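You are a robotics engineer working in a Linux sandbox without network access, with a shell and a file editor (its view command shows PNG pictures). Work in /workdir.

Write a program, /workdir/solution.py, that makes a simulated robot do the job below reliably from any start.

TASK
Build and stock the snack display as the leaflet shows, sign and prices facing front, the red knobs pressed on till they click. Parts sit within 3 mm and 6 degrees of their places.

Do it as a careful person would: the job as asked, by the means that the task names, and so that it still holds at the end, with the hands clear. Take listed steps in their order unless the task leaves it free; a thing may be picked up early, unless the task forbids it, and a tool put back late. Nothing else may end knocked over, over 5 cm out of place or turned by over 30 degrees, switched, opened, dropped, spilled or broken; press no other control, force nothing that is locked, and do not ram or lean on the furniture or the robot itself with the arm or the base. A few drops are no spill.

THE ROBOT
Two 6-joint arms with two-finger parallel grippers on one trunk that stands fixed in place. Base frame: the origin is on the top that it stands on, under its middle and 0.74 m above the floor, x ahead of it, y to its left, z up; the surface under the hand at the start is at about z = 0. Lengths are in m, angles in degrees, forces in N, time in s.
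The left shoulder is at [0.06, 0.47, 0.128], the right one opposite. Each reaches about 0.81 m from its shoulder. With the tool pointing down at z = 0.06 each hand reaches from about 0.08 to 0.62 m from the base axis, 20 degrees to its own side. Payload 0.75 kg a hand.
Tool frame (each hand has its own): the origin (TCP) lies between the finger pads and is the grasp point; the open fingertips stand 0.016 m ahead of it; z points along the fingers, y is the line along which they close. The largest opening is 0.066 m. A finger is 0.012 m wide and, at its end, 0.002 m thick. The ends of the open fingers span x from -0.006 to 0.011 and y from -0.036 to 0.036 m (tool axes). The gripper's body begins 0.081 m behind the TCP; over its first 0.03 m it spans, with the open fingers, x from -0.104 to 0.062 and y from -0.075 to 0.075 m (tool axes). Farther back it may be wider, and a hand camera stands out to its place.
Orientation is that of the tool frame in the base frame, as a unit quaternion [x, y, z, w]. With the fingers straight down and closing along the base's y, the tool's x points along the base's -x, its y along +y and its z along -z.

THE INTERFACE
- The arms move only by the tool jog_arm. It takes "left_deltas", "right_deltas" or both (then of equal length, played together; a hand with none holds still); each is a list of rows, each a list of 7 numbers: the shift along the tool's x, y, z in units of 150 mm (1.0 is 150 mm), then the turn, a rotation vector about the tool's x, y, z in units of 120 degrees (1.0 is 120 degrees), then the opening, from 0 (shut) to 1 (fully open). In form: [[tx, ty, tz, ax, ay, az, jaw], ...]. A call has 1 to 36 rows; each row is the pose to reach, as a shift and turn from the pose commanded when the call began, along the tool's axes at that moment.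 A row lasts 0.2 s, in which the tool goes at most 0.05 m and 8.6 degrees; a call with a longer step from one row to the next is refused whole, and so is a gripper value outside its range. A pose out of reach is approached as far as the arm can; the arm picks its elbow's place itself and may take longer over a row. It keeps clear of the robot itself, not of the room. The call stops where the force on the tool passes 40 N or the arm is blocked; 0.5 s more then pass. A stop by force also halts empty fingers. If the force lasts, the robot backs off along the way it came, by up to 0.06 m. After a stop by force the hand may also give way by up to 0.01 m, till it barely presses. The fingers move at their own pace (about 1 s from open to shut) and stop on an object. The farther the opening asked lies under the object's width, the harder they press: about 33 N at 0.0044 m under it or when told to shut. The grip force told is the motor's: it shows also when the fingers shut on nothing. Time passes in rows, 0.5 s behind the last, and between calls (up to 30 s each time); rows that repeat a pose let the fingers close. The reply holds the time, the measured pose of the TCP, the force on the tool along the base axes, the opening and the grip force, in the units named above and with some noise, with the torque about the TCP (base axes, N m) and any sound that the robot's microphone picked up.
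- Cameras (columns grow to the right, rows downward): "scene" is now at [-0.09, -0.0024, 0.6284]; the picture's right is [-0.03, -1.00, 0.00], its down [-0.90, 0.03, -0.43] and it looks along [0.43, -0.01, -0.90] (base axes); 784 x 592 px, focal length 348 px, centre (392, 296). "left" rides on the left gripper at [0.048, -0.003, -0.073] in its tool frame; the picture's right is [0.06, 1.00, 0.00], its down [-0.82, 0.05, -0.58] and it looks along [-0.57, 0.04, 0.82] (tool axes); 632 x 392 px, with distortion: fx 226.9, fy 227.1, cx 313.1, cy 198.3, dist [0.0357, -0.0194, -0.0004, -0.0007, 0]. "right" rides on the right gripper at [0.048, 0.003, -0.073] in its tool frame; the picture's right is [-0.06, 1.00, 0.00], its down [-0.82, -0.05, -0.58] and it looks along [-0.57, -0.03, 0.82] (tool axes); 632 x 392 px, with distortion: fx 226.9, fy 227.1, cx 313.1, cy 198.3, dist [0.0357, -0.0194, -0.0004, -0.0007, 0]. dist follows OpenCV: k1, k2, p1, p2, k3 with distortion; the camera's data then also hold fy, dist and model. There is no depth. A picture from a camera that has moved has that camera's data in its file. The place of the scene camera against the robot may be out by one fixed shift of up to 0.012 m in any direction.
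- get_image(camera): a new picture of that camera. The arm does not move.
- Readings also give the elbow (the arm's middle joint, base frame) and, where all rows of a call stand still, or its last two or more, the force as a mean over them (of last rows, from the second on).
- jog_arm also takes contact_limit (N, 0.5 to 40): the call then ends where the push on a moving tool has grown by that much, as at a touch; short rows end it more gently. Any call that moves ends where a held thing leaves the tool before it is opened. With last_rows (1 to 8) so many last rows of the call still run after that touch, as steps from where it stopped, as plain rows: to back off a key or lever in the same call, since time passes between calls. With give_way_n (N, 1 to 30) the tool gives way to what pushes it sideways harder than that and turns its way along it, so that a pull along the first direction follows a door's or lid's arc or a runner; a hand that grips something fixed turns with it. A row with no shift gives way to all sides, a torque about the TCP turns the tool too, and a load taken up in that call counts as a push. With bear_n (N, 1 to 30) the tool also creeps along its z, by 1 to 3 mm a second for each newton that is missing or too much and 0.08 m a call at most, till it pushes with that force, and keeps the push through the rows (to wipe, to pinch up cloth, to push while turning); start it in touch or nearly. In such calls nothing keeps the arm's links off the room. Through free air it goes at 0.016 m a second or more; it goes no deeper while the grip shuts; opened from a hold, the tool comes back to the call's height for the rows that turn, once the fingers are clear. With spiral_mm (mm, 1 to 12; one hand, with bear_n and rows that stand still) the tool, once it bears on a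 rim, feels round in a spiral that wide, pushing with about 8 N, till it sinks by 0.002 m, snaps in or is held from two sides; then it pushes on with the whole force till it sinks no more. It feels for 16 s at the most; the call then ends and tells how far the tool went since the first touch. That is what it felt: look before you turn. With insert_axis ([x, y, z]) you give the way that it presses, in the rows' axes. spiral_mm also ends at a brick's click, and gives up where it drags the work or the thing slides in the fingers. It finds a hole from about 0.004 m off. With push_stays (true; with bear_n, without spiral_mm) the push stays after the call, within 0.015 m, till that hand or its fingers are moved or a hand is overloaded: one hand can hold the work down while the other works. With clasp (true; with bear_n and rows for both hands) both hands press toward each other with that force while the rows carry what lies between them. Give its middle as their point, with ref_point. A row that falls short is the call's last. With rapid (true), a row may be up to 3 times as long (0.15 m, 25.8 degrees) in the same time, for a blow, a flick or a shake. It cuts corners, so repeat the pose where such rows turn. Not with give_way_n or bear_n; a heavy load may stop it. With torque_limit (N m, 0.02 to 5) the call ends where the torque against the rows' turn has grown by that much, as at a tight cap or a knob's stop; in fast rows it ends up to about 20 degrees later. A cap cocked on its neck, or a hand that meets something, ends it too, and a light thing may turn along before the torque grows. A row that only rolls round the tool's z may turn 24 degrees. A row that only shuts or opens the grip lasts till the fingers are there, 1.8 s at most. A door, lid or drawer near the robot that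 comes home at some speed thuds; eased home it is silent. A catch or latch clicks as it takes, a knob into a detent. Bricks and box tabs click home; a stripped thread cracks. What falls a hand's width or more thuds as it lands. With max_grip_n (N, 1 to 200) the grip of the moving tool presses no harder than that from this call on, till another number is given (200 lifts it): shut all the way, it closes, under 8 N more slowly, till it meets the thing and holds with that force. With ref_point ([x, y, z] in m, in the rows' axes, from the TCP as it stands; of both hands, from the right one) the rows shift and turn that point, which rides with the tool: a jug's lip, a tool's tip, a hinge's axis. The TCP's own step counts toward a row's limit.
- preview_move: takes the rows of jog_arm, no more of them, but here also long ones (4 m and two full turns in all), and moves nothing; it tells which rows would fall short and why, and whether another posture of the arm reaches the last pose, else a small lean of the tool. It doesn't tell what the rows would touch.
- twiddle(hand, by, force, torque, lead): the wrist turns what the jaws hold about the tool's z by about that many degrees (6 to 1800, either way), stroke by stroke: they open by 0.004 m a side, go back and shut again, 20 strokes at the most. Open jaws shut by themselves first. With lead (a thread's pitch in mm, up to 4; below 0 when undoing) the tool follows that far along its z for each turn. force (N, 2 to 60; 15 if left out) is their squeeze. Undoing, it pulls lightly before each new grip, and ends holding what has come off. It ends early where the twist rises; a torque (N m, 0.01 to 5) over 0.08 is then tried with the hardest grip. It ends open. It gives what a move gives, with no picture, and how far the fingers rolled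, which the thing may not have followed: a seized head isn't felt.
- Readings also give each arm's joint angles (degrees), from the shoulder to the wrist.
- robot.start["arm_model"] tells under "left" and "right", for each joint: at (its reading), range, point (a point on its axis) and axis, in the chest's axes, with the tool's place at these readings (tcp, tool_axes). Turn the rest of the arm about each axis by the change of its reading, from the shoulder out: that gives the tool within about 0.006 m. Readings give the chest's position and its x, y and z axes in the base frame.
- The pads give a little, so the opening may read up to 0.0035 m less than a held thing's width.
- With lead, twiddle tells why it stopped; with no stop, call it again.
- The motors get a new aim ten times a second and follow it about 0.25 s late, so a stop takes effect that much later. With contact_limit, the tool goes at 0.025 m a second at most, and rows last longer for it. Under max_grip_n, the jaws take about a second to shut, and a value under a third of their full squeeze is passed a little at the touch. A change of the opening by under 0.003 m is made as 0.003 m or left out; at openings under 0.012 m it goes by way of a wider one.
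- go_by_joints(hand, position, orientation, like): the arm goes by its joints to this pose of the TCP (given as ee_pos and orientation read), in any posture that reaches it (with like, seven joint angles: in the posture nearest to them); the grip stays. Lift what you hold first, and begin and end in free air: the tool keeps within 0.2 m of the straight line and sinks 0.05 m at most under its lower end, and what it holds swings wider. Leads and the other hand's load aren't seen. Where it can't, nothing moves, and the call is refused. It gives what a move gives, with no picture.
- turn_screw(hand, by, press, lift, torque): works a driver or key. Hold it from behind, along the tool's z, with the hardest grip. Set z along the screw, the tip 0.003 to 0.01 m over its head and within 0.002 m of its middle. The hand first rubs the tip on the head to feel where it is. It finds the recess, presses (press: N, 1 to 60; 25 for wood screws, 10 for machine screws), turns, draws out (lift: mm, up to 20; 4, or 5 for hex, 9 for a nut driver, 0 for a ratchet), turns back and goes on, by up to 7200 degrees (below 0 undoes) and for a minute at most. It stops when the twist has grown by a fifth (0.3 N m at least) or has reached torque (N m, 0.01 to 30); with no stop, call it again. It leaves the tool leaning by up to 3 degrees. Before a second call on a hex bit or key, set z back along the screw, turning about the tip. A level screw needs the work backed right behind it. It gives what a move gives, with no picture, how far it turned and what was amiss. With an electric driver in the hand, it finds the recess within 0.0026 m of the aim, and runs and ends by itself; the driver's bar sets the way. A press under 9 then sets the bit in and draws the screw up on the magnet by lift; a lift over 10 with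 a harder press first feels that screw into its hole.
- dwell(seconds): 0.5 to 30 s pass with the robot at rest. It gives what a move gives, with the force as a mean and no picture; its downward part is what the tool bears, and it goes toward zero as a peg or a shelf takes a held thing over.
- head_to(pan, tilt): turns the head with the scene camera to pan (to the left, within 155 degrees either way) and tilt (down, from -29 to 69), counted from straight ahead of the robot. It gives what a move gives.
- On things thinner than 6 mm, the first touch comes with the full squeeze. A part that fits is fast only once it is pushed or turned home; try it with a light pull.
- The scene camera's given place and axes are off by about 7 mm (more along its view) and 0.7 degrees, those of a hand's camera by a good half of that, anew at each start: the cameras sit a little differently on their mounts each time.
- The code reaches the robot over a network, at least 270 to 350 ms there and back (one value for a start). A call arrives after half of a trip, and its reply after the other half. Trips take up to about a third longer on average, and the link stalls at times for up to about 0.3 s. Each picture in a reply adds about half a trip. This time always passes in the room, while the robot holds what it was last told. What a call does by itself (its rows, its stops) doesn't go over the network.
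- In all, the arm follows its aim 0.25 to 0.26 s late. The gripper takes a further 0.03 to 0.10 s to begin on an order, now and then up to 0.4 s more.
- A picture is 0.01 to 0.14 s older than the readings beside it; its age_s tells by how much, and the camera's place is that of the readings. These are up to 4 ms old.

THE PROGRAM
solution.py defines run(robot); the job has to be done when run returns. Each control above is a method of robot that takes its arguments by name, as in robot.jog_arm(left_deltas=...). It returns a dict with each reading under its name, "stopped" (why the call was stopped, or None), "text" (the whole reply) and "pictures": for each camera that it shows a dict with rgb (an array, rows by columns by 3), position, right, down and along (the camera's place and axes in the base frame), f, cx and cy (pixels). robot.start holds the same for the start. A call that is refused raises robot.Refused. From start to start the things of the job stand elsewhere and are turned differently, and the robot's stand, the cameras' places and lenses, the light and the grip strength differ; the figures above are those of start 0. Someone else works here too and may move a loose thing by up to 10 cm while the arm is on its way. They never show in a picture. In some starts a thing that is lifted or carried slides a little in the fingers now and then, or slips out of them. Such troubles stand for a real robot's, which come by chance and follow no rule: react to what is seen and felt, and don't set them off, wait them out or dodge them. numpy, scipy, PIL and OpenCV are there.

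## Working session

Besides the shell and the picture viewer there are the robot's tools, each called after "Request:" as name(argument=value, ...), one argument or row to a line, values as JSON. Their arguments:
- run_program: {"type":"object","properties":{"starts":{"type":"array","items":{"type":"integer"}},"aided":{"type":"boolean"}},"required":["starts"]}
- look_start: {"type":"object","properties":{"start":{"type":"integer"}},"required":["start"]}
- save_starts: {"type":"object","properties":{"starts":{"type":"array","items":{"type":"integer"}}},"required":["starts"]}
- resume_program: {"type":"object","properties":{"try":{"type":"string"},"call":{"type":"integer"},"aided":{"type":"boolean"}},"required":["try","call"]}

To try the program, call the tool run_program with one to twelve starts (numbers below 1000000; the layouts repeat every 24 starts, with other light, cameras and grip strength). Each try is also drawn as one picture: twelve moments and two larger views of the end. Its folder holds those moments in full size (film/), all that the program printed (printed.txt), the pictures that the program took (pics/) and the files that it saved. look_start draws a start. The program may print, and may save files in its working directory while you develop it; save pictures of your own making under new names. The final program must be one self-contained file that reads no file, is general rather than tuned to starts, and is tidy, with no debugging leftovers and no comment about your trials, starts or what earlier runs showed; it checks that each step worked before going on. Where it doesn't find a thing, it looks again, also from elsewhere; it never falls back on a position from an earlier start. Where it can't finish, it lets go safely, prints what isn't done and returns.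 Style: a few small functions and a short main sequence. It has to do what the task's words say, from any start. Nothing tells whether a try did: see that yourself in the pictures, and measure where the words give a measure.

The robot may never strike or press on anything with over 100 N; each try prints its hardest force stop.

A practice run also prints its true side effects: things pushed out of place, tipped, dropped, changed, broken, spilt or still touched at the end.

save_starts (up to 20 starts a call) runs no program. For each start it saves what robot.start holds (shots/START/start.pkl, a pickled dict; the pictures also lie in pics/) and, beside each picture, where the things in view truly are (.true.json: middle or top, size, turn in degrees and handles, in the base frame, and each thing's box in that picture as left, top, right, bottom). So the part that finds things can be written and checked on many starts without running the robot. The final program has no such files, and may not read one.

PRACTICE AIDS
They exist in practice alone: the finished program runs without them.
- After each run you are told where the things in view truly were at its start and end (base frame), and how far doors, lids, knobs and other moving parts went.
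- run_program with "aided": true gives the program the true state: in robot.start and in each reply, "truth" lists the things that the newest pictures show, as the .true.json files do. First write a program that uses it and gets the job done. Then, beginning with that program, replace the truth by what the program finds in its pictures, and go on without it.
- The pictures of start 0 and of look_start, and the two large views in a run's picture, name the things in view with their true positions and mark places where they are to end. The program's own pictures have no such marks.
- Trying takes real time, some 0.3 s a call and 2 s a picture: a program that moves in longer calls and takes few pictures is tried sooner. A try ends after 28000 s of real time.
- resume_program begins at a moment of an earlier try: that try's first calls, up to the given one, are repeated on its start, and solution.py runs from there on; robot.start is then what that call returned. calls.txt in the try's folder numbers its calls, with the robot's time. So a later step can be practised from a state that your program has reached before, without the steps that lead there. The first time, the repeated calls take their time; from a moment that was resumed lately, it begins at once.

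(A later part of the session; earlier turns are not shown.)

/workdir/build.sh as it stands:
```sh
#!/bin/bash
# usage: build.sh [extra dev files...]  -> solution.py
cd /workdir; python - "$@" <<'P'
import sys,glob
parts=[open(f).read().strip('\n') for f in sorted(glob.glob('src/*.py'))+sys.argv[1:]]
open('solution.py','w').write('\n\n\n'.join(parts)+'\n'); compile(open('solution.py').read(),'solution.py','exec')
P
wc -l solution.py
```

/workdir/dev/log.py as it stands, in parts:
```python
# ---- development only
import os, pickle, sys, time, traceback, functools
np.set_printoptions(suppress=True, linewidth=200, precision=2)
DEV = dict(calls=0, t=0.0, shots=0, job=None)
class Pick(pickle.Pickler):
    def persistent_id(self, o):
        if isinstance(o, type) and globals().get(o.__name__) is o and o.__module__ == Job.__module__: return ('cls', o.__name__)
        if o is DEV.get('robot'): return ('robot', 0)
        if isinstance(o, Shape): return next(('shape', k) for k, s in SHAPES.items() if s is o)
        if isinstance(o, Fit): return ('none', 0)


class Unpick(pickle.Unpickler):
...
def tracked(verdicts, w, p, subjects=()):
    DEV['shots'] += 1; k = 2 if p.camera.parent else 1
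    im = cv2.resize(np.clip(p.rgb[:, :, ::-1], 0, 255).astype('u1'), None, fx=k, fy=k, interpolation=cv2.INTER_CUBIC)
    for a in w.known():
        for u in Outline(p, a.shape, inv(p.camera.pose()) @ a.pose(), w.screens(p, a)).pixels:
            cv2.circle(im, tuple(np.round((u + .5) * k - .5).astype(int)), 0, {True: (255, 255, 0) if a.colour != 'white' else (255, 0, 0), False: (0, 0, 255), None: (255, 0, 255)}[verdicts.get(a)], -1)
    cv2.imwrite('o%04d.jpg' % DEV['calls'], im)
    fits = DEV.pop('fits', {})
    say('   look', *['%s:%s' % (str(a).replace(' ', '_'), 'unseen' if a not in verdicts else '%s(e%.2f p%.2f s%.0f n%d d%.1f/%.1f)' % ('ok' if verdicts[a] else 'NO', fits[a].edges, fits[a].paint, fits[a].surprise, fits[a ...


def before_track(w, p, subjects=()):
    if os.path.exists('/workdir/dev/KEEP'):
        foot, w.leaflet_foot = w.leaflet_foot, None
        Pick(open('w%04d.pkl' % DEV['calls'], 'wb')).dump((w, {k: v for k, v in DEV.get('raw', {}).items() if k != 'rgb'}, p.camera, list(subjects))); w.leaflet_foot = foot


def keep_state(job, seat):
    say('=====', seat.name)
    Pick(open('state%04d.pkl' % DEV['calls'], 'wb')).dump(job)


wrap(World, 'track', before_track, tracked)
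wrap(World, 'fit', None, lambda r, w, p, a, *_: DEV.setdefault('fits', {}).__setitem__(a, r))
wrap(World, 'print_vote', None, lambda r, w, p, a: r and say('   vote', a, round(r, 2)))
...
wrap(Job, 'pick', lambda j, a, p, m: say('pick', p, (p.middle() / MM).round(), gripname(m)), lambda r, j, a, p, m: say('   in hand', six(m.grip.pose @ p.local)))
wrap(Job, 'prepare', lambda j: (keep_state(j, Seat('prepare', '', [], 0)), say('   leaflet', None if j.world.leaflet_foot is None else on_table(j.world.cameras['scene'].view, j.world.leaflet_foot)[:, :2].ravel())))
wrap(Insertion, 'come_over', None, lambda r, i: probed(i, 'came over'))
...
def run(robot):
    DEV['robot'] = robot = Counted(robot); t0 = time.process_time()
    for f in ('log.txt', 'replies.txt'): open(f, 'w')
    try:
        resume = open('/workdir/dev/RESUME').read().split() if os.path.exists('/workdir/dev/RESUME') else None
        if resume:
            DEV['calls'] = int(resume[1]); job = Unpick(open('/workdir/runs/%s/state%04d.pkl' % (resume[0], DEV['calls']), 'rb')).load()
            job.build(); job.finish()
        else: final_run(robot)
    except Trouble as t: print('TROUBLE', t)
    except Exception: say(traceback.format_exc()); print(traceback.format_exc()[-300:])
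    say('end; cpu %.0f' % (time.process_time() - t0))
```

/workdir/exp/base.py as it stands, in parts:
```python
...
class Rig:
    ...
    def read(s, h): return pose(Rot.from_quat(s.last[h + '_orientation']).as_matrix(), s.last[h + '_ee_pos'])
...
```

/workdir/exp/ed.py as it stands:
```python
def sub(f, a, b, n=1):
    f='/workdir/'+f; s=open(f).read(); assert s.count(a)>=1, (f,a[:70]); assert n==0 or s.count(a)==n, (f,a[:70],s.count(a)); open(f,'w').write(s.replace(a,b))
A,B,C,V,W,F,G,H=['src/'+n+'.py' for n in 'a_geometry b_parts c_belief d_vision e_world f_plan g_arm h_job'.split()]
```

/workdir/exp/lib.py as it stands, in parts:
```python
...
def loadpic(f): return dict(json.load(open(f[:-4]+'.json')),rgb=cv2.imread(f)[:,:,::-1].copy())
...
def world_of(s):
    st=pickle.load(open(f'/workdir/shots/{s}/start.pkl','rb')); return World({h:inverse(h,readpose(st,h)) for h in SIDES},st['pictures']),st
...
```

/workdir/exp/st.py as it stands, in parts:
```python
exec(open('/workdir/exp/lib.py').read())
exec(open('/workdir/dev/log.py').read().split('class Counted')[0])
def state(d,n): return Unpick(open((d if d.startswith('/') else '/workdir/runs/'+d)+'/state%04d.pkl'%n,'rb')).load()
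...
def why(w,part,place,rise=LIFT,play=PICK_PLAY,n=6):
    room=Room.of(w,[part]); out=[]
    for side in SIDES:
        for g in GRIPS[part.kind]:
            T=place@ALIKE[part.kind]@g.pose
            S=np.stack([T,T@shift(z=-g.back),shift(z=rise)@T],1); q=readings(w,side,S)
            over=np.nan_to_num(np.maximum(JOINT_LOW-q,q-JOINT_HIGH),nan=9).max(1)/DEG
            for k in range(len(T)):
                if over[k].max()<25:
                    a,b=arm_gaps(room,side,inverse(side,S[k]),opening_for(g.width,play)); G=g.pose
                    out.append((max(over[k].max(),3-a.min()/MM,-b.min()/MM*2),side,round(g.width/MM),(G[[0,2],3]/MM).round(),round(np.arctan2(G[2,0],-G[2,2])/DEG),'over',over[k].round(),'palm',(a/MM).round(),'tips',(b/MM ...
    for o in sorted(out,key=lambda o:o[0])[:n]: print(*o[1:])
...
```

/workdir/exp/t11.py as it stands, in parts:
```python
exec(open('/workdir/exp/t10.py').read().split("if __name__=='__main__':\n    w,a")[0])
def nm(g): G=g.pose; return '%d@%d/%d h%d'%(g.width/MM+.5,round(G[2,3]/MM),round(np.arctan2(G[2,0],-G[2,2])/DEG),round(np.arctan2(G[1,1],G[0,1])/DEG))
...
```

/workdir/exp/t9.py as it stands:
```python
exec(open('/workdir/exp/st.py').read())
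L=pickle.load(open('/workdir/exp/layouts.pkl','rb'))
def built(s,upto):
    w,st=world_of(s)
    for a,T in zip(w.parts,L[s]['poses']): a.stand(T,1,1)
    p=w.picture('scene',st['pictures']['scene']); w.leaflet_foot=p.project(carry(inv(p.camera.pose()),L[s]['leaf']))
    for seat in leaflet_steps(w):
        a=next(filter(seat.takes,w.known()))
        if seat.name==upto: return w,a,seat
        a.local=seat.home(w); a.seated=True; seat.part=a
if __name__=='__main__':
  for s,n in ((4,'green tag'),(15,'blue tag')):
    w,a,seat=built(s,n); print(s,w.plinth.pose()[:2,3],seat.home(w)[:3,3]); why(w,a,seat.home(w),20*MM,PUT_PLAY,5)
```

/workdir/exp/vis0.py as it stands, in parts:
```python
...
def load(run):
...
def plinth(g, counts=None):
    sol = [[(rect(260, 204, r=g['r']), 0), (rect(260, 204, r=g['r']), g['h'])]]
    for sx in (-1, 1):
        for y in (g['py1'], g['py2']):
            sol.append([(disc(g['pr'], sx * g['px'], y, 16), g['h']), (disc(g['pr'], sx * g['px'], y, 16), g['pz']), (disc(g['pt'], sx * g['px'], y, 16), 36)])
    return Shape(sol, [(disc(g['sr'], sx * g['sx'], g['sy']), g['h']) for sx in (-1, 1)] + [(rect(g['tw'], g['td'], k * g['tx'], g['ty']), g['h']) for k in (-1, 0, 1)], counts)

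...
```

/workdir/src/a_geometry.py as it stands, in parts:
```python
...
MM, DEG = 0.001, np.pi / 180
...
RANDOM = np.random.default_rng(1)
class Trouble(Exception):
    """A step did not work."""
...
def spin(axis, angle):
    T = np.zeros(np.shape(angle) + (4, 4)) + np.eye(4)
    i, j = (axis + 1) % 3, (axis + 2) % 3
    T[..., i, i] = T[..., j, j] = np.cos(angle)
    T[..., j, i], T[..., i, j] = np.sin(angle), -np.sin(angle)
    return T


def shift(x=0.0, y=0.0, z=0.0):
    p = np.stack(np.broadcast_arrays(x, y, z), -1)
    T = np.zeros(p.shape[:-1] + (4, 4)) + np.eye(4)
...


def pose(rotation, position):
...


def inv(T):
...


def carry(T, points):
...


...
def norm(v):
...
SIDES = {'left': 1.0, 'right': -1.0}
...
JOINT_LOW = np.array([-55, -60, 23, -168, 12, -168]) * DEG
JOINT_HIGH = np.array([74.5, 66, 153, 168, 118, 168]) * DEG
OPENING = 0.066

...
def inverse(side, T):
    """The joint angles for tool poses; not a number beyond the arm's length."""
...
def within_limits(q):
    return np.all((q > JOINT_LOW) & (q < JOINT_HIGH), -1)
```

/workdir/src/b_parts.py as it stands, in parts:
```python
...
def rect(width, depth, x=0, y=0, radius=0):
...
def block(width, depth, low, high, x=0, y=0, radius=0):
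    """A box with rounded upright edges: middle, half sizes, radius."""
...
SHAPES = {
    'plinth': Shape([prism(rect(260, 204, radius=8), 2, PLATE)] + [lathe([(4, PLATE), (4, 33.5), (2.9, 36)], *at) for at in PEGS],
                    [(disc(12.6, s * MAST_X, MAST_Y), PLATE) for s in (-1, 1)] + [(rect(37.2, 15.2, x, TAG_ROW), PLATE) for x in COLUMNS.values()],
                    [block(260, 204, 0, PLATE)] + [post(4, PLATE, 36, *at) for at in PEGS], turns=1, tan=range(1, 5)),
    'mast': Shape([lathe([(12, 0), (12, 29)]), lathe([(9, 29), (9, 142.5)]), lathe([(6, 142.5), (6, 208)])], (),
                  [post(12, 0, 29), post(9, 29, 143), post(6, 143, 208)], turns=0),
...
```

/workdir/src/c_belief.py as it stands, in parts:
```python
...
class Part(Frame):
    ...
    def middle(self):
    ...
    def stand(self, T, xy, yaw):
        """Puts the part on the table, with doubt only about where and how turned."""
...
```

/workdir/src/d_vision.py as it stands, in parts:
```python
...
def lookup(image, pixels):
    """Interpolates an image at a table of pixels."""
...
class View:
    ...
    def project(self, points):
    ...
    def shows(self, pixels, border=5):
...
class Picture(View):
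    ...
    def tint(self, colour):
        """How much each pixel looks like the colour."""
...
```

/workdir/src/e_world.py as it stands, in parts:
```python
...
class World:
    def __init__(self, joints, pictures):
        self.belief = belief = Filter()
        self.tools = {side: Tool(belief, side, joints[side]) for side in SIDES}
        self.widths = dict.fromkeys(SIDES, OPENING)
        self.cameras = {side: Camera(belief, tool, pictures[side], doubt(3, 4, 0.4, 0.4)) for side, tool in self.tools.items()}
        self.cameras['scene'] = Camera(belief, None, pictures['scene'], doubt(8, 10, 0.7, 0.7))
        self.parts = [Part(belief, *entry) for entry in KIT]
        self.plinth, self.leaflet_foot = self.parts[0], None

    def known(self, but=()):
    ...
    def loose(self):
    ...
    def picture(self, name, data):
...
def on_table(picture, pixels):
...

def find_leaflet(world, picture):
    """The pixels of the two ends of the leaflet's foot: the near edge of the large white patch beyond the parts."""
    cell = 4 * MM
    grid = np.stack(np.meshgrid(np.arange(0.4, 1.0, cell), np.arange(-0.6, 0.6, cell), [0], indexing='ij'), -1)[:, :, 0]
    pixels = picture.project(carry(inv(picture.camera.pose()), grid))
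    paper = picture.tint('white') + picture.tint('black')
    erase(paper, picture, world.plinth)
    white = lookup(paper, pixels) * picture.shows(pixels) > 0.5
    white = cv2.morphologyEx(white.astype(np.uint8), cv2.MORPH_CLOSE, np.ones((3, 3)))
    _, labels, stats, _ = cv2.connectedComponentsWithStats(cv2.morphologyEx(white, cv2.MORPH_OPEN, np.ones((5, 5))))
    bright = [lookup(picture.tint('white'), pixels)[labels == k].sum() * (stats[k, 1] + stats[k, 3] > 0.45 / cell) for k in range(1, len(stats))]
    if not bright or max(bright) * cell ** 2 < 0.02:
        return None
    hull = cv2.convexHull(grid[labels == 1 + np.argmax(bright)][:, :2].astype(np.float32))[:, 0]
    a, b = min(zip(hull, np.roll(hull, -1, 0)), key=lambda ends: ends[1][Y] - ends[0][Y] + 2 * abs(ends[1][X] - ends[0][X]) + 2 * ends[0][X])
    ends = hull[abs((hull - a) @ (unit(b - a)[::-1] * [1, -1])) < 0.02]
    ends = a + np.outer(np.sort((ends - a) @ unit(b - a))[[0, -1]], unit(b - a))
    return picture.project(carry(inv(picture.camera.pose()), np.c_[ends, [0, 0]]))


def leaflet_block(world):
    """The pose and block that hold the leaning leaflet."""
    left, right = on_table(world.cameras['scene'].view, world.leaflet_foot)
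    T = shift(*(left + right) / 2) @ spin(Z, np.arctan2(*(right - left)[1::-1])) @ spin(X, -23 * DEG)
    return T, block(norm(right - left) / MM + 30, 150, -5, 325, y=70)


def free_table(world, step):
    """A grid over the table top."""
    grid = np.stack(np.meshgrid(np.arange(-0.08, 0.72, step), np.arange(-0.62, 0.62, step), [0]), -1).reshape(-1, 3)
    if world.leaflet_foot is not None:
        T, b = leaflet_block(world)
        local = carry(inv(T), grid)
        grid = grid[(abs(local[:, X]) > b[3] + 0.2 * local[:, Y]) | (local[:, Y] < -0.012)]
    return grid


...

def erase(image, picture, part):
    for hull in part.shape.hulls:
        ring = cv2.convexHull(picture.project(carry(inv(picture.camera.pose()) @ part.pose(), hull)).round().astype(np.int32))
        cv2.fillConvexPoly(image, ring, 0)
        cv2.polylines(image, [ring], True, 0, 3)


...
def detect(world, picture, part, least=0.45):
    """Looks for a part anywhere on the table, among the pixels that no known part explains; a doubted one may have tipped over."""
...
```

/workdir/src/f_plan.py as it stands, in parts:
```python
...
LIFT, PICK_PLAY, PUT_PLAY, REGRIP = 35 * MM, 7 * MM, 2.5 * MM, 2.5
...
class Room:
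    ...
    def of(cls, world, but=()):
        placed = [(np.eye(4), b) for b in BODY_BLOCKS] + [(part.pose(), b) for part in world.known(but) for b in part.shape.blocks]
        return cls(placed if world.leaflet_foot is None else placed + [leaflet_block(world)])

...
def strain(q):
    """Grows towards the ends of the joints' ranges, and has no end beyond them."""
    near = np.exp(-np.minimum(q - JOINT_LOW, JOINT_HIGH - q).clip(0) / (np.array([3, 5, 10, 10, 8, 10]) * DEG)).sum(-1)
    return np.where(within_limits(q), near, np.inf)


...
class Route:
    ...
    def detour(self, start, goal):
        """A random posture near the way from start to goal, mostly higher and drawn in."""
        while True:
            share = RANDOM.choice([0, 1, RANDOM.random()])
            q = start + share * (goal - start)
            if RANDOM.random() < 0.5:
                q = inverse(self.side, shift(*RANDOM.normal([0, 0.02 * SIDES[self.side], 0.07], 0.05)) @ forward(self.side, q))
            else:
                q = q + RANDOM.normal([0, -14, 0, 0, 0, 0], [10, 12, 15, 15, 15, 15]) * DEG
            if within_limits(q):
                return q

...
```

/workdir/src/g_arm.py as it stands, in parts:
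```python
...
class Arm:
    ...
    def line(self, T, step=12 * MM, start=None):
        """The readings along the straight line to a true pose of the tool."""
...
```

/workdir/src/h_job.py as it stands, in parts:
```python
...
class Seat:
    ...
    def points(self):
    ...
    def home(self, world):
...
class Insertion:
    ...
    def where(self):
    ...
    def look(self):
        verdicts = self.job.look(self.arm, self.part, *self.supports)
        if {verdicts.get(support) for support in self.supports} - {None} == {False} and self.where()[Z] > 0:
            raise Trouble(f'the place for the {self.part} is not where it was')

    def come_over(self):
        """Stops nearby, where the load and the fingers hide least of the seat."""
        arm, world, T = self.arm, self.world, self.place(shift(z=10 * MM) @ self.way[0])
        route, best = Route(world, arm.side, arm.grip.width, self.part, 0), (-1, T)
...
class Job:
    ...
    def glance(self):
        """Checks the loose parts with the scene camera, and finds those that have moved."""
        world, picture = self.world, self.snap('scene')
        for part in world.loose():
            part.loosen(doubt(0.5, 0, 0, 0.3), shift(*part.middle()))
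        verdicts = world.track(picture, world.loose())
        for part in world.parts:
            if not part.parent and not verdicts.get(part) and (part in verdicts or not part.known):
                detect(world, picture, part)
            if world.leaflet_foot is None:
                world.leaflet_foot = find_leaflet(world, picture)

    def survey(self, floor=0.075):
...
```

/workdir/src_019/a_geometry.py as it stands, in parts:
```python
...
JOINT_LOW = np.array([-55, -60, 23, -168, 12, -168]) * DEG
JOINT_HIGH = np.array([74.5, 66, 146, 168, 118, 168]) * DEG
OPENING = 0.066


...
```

View /workdir/v/a.jpg

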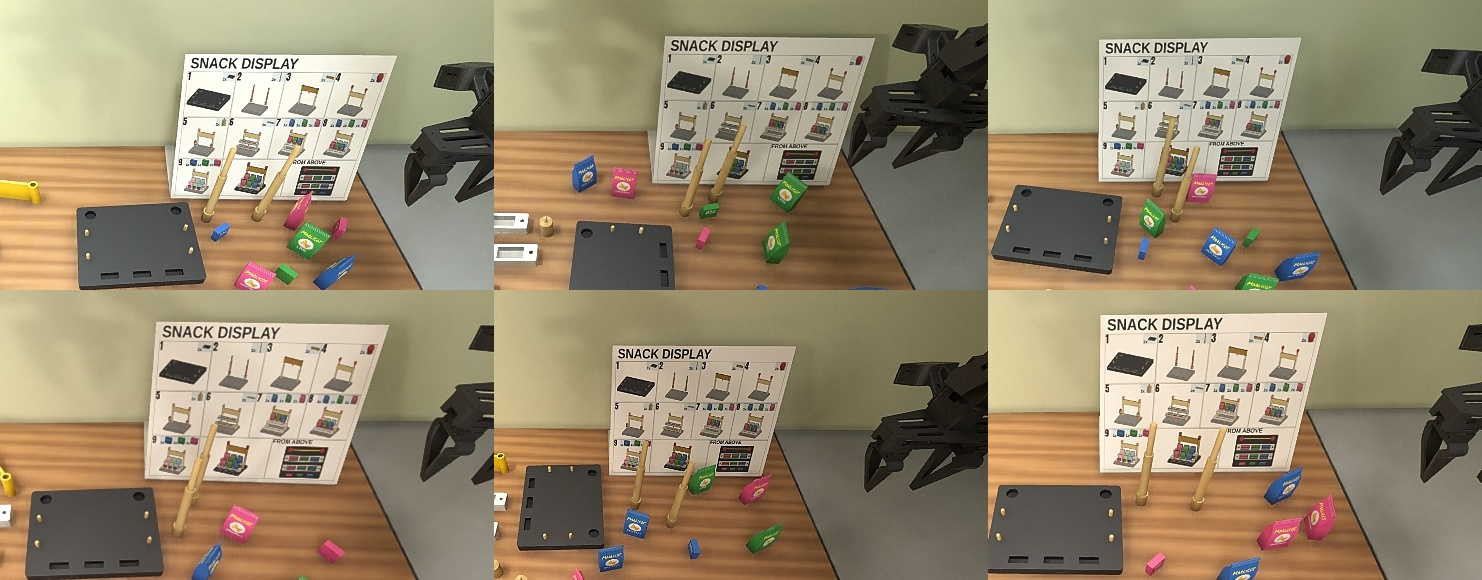

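```bash
cd /workdir && export OMP_NUM_THREADS=1; python - <<'P'
exec(open('/workdir/exp/ed.py').read())
s=open('/workdir/'+W).read()
a,b=s.index('def find_leaflet'),s.index('def leaflet_block')
s=s[:a]+'''def find_leaflet(world, picture):
    """Fits a white sheet that leans back on its long edge, and returns the pixels of the ends of that edge."""
    def pixels(sheets, points):
        x, y, turn, lean, width = sheets.T
        T = inv(picture.camera.pose()) @ shift(x, y) @ spin(Z, turn - 90 * DEG) @ spin(X, -lean)
        return picture.project(carry(T, width[:, None, None] * np.c_[points[:, 0], 0 * points[:, 0], points[:, 1] + 0.355]))

    def whiteness(sheets, *rings):
        at = pixels(sheets, np.vstack(rings))
        return np.where(picture.shows(at), lookup(white, at), 0.4).mean(1)

    def ring(grown):
        corners = rect(1 + 2 * grown, 0.71 + 2 * grown)
        return np.linspace(corners, np.roll(corners, 1, 0), 14).reshape(-1, 2)

    white = picture.tint('white').copy()
    for part in world.known():
        erase(white, picture, part, 0.4 * (part is not world.plinth))
    usual, leeway = np.array([0.5, 0, 0, 30 * DEG, 0.41]), np.array([0.08, 0.3, 5 * DEG, 4 * DEG, 0.015])
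    mean, spread = np.zeros(5), np.eye(5)
    for band in np.geomspace(0.12, 0.012, 10):
        cloud = RANDOM.multivariate_normal(mean, spread, 1500, method='cholesky')
        sheets = usual + cloud * leeway
        marks = whiteness(sheets, ring(-band), ring(-band / 2), ring(-0.15)) - whiteness(sheets, ring(band / 2), ring(band))
        best = cloud[np.argsort(0.004 * (cloud ** 2).sum(1) - marks)[:50]]
        mean, spread = best.mean(0), 1.5 * np.cov(best.T) + 0.1 * spread
    if marks.max() < 0.25:
        return None
    return pixels((usual + mean * leeway)[None], np.array([[-0.5, -0.355], [0.5, -0.355]]))[0]


'''+s[b:]
open('/workdir/'+W,'w').write(s)
sub(W,"def erase(image, picture, part):","def erase(image, picture, part, value=0):")
sub(W,"ring, 0)\n        cv2.polylines(image, [ring], True, 0, 3)","ring, value)\n        cv2.polylines(image, [ring], True, value, 3)")
sub(H,'''                detect(world, picture, part)
            if world.leaflet_foot is None:
                world.leaflet_foot = find_leaflet(world, picture)
''','''                detect(world, picture, part)
            if world.leaflet_foot is None and part.shape is SHAPES['plinth']:
                world.leaflet_foot = find_leaflet(world, picture)
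''')
P
cat > exp/t12.py <<'P'
exec(open('/workdir/exp/st.py').read())
L=pickle.load(open('/workdir/exp/layouts.pkl','rb')); ims=[]
def test(s,data,st_override=None):
    w,st=world_of(s)
    w.plinth.stand(L[s]['poses'][0],1,1)
    if data is not None:
        for h in SIDES: w.tools[h].q=inverse(h,shift(0.25, 0.45 * SIDES[h], 0.28) @ spin(Y, np.pi))
    p=w.picture('scene',data or st['pictures']['scene']); t=time.time(); f=find_leaflet(w,p); im=np.clip(p.rgb[:,:,::-1],0,255).astype('u1').copy()
    if f is not None:
        cv2.line(im,*f.round().astype(int),(0,0,255),2); F=on_table(p,f); print(s,F[:,:2].ravel().round(2),end=' | ')
        if data is None: L[s]['leaf']=F
    else: print(s,None,end=' | ')
    ims.append(cv2.resize(im[20:300,330:730],None,fx=.62,fy=.62,interpolation=cv2.INTER_AREA))
for s in range(24): test(s,None)
for s in (0,2,3,6,7,9): test(s,loadpic([f for f in sorted(glob.glob(f'/workdir/runs/019_start{s}/pics/*scene.png')) if '/000_' not in f][0]))
cv2.imwrite('/workdir/v/a.jpg',np.vstack([np.hstack(ims[i:i+6]) for i in range(0,30,6)])); pickle.dump(L,open('/workdir/exp/layouts_new.pkl','wb'))
P
python exp/t12.py
```

```text
0 [ 0.48 -0.16  0.47 -0.58] | 1 [ 0.54 -0.08  0.53 -0.51] | 2 [ 0.53 -0.13  0.52 -0.55] | 3 [ 0.54 -0.02  0.55 -0.45] | 4 [ 0.47 -0.02  0.47 -0.44] | 5 [ 0.43 -0.    0.41 -0.42] | 6 [ 0.51 -0.09  0.49 -0.53] | 7 [ 0.56 -0.03  0.55 -0.47] | 8 [ 0.48 -0.07  0.48 -0.49] | 9 [ 0.52 -0.02  0.52 -0.45] | 10 [ 0.51 -0.06  0.52 -0.48] | 11 [ 0.56 -0.03  0.54 -0.46] | 12 [ 0.54 -0.09  0.53 -0.51] | 13 [ 0.55 -0.01  0.54 -0.44] | 14 [ 0.52 -0.1   0.54 -0.53] | 15 [ 0.53 -0.12  0.53 -0.54] | 16 [ 0.53 -0.13  0.52 -0.56] | 17 [ 0.51 -0.03  0.51 -0.45] | 18 [ 0.53 -0.    0.52 -0.44] | 19 [ 0.54 -0.01  0.54 -0.43] | 20 [ 0.55 -0.03  0.54 -0.46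] | 21 [ 0.54  0.01  0.54 -0.42] | 22 [ 0.53 -0.16  0.52 -0.59] | 23 [ 0.54  0.03  0.51 -0.4 ] | 0 [ 0.48 -0.16  0.47 -0.59] | 2 [ 0.53 -0.13  0.52 -0.55] | 3 [ 0.54 -0.02  0.55 -0.45] | 6 [ 0.5  -0.09  0.49 -0.53] | 7 [ 0.55 -0.04  0.55 -0.47] | 9 [ 0.52 -0.02  0.52 -0.45] | 
```

View /workdir/v/a.jpg

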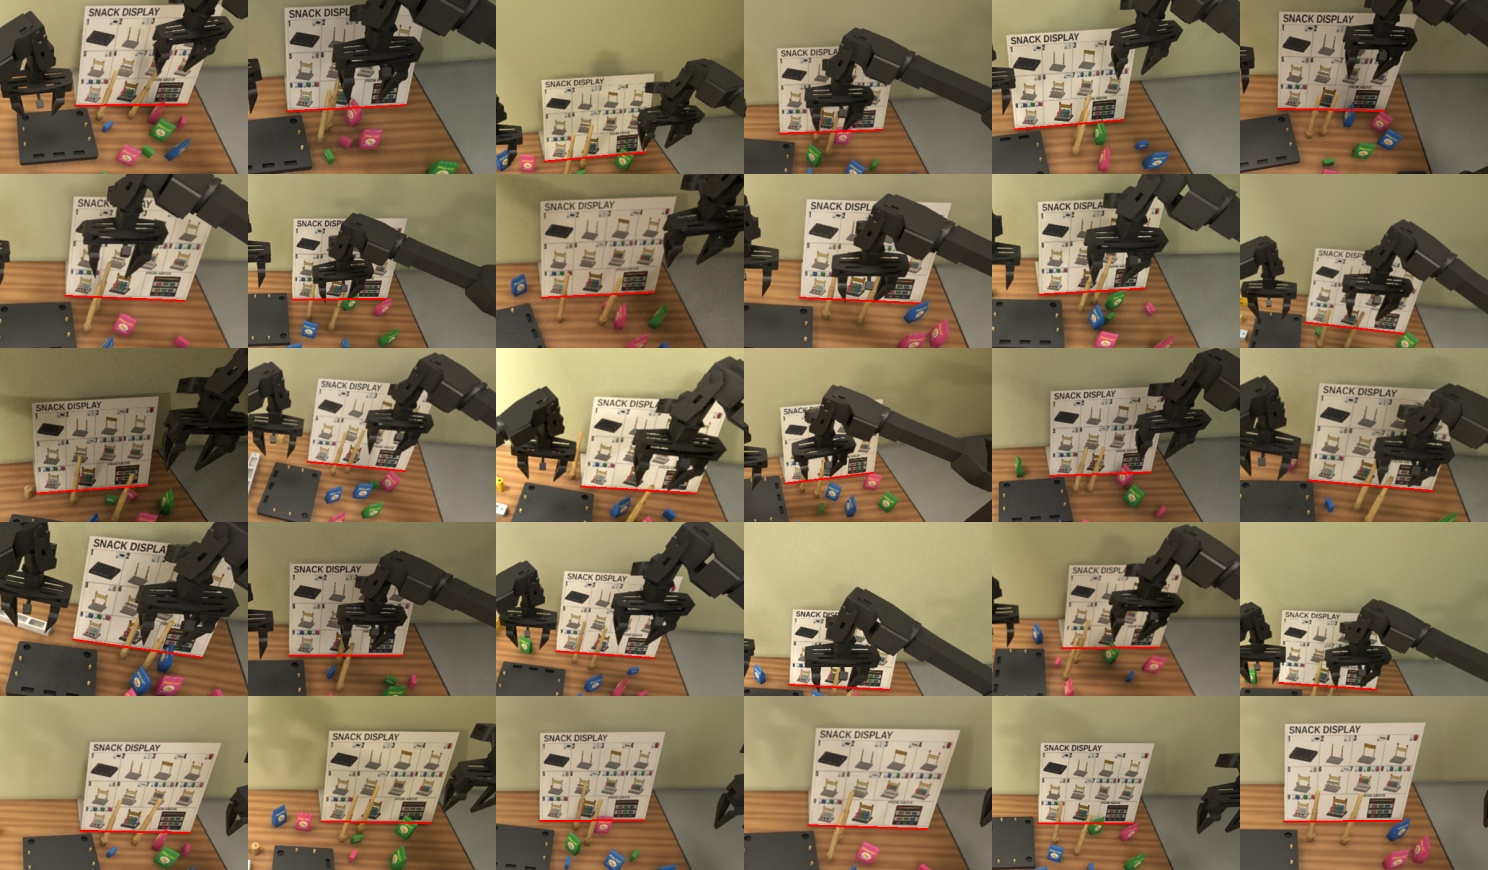

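```bash
cd /workdir && export OMP_NUM_THREADS=1; pkill -f exp/plan.py; cp exp/layouts_new.pkl exp/layouts.pkl; python - <<'P'
exec(open('/workdir/exp/ed.py').read())
sub(H,'''        if {verdicts.get(support) for support in self.supports} - {None} == {False} and self.where()[Z] > 0:
            raise Trouble(f'the place for the {self.part} is not where it was')
''','''        if {verdicts.get(support) for support in self.supports} - {None} == {False} and self.where()[Z] > 0:
            before = self.seat.points()
            self.job.glance()
            if norm(self.seat.points() - before).max() > 8 * MM:
                raise Trouble(f'the place for the {self.part} is not where it was')
''')
sub(H,"if world.leaflet_foot is None and part.shape is SHAPES['plinth']:","if part is world.plinth and world.leaflet_foot is None:")
sub('dev/log.py',"import os,","import gzip, os,")
sub('dev/log.py',"""        foot, w.leaflet_foot = w.leaflet_foot, None
        Pick(open('w%04d.pkl' % DEV['calls'], 'wb')).dump((w, {k: v for k, v in DEV.get('raw', {}).items() if k != 'rgb'}, p.camera, list(subjects))); w.leaflet_foot = foot""",
"""        with gzip.open('w%04d.pkl' % DEV['calls'], 'wb', 1) as f: Pick(f).dump((w, {k: v for k, v in DEV.get('raw', {}).items() if k != 'rgb'}, p.camera, list(subjects)))""")
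sub('dev/log.py',"    Pick(open('state%04d.pkl' % DEV['calls'], 'wb')).dump(job)","    with gzip.open('state%04d.pkl' % DEV['calls'], 'wb', 1) as f: Pick(f).dump(job)")
sub('dev/log.py',"Unpick(open('/workdir/runs","Unpick(gzip.open('/workdir/runs")
sub('dev/log.py',"return next(('shape', k) for k, s in SHAPES.items() if s is o)","return next((('shape', k) for k, s in SHAPES.items() if s is o), None)")
sub('dev/log.py',"lambda r, w, p, a, *_: DEV.setdefault('fits', {}).__setitem__(a, r))","lambda r, w, p, a, *wide: (not wide or r.edges > DEV['fits'][a].edges + .1) and (setattr(r, 'wide', bool(wide)), DEV.setdefault('fits', {}).__setitem__(a, r)))")
sub('dev/log.py',"('ok' if verdicts[a] else 'NO', fits","(('ok' if verdicts[a] else 'NO') + 'W' * fits[a].wide, fits")
sub('dev/log.py',"if (a in subjects and p.camera.parent) or verdicts.get(a) is False])","if (a in subjects and p.camera.parent) or (verdicts.get(a) is False and (a.parent or not p.camera.parent))])")
sub('exp/st.py',"Unpick(open(","Unpick(gzip.open(",2)
P
touch dev/KEEP; df -h /workdir | tail -1; du -sh runs; ./build.sh dev/log.py; (python exp/plan.py 16 5 4 15 13 7 9 10 21 22 23 8 > /tmp/p1.txt 2>&1 &); timeout 570 python exp/mock.py 4 2>&1 | tail -8 | cut -c1-300; cat /tmp/p1.txt
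```

```text
/dev/vda        252G   11G   71G  14% /
8.6G	runs
2005 solution.py
Trouble: no hand can take the pink bag
Trouble: no hand can take the pink bag
Trouble: no hand can take the pink bag
Trouble: no hand can take the pink bag
Trouble: no hand can take the pink bag
Not in place: lower pink bag, lower blue bag, pink tag, green tag, blue tag
MOCK sim 674 s, 258 calls, 137 pictures, cpu 201 s
header[0.1, 76.0, 151.0] shelf[0.5, 24.3, 62.0] shelf[-1.6, -37.1, 22.0] bag[-65.5, 23.7, 70.0] bag[-0.2, -37.5, 30.0] bag[0.6, 23.7, 70.0] bag[66.7, 23.1, 70.0] knob[98.6, 75.8, 208.0] knob[-99.0, 76.6, 208.0] mast[98.9, 76.7, 10.0] mast[-98.8, 76.6, 10.0] riser[-108.8, 24.0, 22.0] riser[109.2, 25.
16 yaw -89 31s regrips 3 
5 yaw -80 24s regrips 4 
4 yaw 91 34s regrips 2 STAGE blue tag R14@5,31/-40(6); tag R14@-6,30/-50(11) R36@0,38/-5(7)
15 yaw 0 20s regrips 1 tag !!no hand can bring the blue tag to its place
13 yaw 171 45s regrips 6 STAGE riser L28@-1,33/-30(4)
7 yaw -178 43s regrips 7 
```

```bash
cd /workdir && export OMP_NUM_THREADS=1; du -sh runs/* | sort -h | tail -3; cat > exp/t13.py <<'P'
exec(open('/workdir/exp/t9.py').read().split("if __name__")[0])
w,a,seat=built(15,'blue tag'); print(w.plinth.pose()[:2,3],seat.home(w)[:3,3]); why(w,a,seat.home(w),20*MM,PUT_PLAY,4)
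import os
j=state('/tmp/mock',sorted(int(f[5:9]) for f in os.listdir('/tmp/mock') if f.startswith('state') and os.path.getmtime('/tmp/mock/'+f)>time.time()-400)[-1]); w=j.world
for a in w.loose():
    if str(a)=='pink bag': print(a.middle(),a.pose()[:3,0]); why(w,a,a.pose(),n=5)
P
python exp/t13.py
```

```text
799M	runs/019_start3
913M	runs/019_start9
1.3G	runs/019_start6
[ 0.44 -0.01] [ 0.5  -0.09  0.01]
right 36 [-0. 38.] 0 over [ -34.   -9.   -4. -168.  -22.  -37.] palm [-1.  8.  6.] tips [ 8.8 18.5 16.6]
right 36 [-0. 33.] 0 over [ -34.  -10.   -6. -168.  -23.  -37.] palm [-3.  6.  4.] tips [ 5.  16.6 14.6]
right 36 [-0. 38.] 5 over [ -35.  -15.  -17. -164.  -31.  -39.] palm [-4.  6.  4.] tips [ 8.1 17.8 15.9]
right 36 [ 0. 38.] -10 over [ -36.  -18.  -23. -160.  -38. -115.] palm [-4.  6.  4.] tips [ 7.5 17.1 15.3]
[ 0.02 -0.29  0.04] [-0.93  0.36 -0.  ]
right 3 [-4. 87.] -30 over [  -6.  -26.    0. -134.  -47.  -58.] palm [20. 23. 35.] tips [57.6 53.8 58.1]
right 3 [ 7. 85.] 30 over [  -8.  -26.    0. -135.  -47.  -94.] palm [17. 19. 30.] tips [56.1 52.7 56.4]
right 3 [-6. 86.] -40 over [ -17.  -29.    2. -126.  -42.  -42.] palm [14. 13. 24.] tips [54.4 50.5 54.4]
right 3 [ 9. 84.] 40 over [ -18.  -30.    2. -126.  -42. -108.] palm [12. 10. 19.] tips [53.4 49.9 53.4]
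right 3 [-7. 85.] -50 over [ -26.  -35.    3. -120.  -36.  -29.] palm [10.  8. 14.] tips [52.3 48.9 52.3]
```

```bash
cd /workdir && export OMP_NUM_THREADS=1; pkill -f exp/plan.py; cat /tmp/p1.txt | tail -6; rm -rf runs/01[0-8]_*/state* runs/01[0-8]_*/w0* runs/019_*/state*; python - <<'P'
exec(open('/workdir/exp/ed.py').read())
sub(W,"and returns the pixels of the ends of that edge.","and returns the pixels of the ends of that edge with the lean.")
sub(W,"    return pixels((usual + mean * leeway)[None], np.array([[-0.5, -0.355], [0.5, -0.355]]))[0]\n","    sheet = usual + mean * leeway\n    return pixels(sheet[None], np.array([[-0.5, -0.355], [0.5, -0.355]]))[0], sheet[3]\n")
sub(W,'''    left, right = on_table(world.cameras['scene'].view, world.leaflet_foot)
    T = shift(*(left + right) / 2) @ spin(Z, np.arctan2(*(right - left)[1::-1])) @ spin(X, -23 * DEG)
    return T, block(norm(right - left) / MM + 30, 150, -5, 325, y=70)''','''    foot, lean = world.leaflet
    left, right = on_table(world.cameras['scene'].view, foot)
    T = shift(*(left + right) / 2) @ spin(Z, np.arctan2(*(right - left)[1::-1])) @ spin(X, 3 * DEG - lean)
    return T, block(norm(right - left) / MM + 16, 150, -5, 320, y=72)''')
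sub(W,"if world.leaflet_foot is not None:","if world.leaflet:")
sub(W,"self.leaflet_foot","self.leaflet")
sub(F,"cls(placed if world.leaflet_foot is None else placed + [leaflet_block(world)])","cls(placed + [leaflet_block(world)] if world.leaflet else placed)")
sub(H,"world.leaflet_foot is None:\n                world.leaflet_foot =","not world.leaflet:\n                world.leaflet =")
sub('dev/log.py',"None if j.world.leaflet_foot is None else on_table(j.world.cameras['scene'].view, j.world.leaflet_foot)[:, :2].ravel()","j.world.leaflet and (on_table(j.world.cameras['scene'].view, j.world.leaflet[0])[:, :2].ravel().round(3).tolist(), round(j.world.leaflet[1] / DEG))")
for f in ('exp/plan.py','exp/t9.py'): sub(f,"w.leaflet_foot=p.project(carry(inv(p.camera.pose()),L[s]['leaf']))","w.leaflet=p.project(carry(inv(p.camera.pose()),L[s]['leaf'])),L[s]['lean']")
sub('exp/t10.py',"w.leaflet_foot","w.leaflet[0]")
sub('exp/t12.py',"        cv2.line","        f,lean=f; L[s].setdefault('lean',lean); cv2.line")
sub('exp/t12.py',"F[:,:2].ravel().round(2)","round(lean/DEG)")
sub(A,"[74.5, 66, 153, 168, 118, 168]) * DEG\n","[74.5, 66, 146, 168, 118, 168]) * DEG\nAT_A_PINCH = np.array([0, 0, 14, 0, 0, 0]) * DEG\n")
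sub(A,"(q < JOINT_HIGH)","(q < JOINT_HIGH + AT_A_PINCH)")
sub(F,"JOINT_HIGH - q).clip(0) /","JOINT_HIGH - q).clip(-AT_A_PINCH) /")
sub(F,"            if within_limits(q):\n                return q","            if within_limits(q) and np.all(q < JOINT_HIGH):\n                return q")
sub('exp/st.py',"q-JOINT_HIGH)","q-JOINT_HIGH-AT_A_PINCH)")
P
python exp/t12.py; cp exp/layouts_new.pkl exp/layouts.pkl; (python exp/plan.py 15 9 10 21  > /tmp/p1.txt 2>&1 &); python exp/plan.py 4 22 23 8; cat /tmp/p1.txt
```

```text
4 yaw 91 34s regrips 2 STAGE blue tag R14@5,31/-40(6); tag R14@-6,30/-50(11) R36@0,38/-5(7)
15 yaw 0 20s regrips 1 tag !!no hand can bring the blue tag to its place
13 yaw 171 45s regrips 6 STAGE riser L28@-1,33/-30(4)
7 yaw -178 43s regrips 7 
9 yaw -91 25s regrips 2 
10 yaw -93 19s regrips 1 
0 29 | 1 29 | 2 29 | 3 29 | 4 29 | 5 29 | 6 27 | 7 28 | 8 30 | 9 30 | 10 28 | 11 28 | 12 29 | 13 29 | 14 26 | 15 30 | 16 31 | 17 29 | 18 29 | 19 30 | 20 29 | 21 29 | 22 24 | 23 30 | 0 30 | 2 30 | 3 29 | 6 29 | 7 28 | 9 29 | 4 yaw 91 22s regrips 3 tag R14@-6,30/-50(11) R36@0,38/-5(7)
22 yaw 179 43s regrips 5 STAGE blue bag L52@0,72/-60(5)
23 yaw -90 22s regrips 1 
8 yaw 13 21s regrips 2 
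15 yaw 0 25s regrips 1 
9 yaw -91 25s regrips 2 
10 yaw -93 17s regrips 1 
21 yaw -92 35s regrips 4 STAGE blue bag L52@0,50/-20(4)
```

```bash
cd /workdir && export OMP_NUM_THREADS=1; ./build.sh dev/log.py; (D=/tmp/mock2 DROP="3 9" MOVE="5" timeout 570 python exp/mock.py 10 > /tmp/m2.txt 2>&1 &); timeout 570 python exp/mock.py 4 2>&1 | tail -8 | cut -c1-200; sleep 45; cut -c1-200 /tmp/m2.txt
```

```text
2008 solution.py
   MOCK: arm right ball 32 hits ('header', 'yellow') -4.7
The display is built and stocked.
MOCK sim 942 s, 369 calls, 161 pictures, cpu 171 s
header[1.5, 75.7, 151.0] shelf[-0.8, 23.4, 62.0] shelf[0.4, -36.5, 22.0] bag[-64.9, -36.3, 30.0] bag[-67.5, 24.2, 70.0] bag[-0.3, -36.7, 30.0] bag[-0.2, 23.7, 70.0] bag[65.5, 21.2, 70.0] bag[66.7, -35
   MOCK: dropped ('header', 'yellow') [0.62 0.29 0.  ] [0. 0. 1.]
Trouble: the header has slipped out of the fingers
Trouble: the header does not go in
Trouble: the header does not go in
Trouble: the header does not go in
Trouble: the header does not go in
Trouble: the header does not go in
   MOCK: dropped ('header', 'yellow') [0.56 0.29 0.01] [0. 1. 0.]
Trouble: the header has slipped out of the fingers
Trouble: no hand can take the header
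Not in place: header, left knob, right knob, left riser, right riser, lower shelf, upper shelf, upper green bag, upper pink bag, upper blue bag, lower green bag, lower pink bag, lower blue bag, pink t
MOCK sim 1064 s, 455 calls, 171 pictures, cpu 198 s
mast[-98.9, 77.9, 10.0] mast[99.1, 75.4, 10.0]
```

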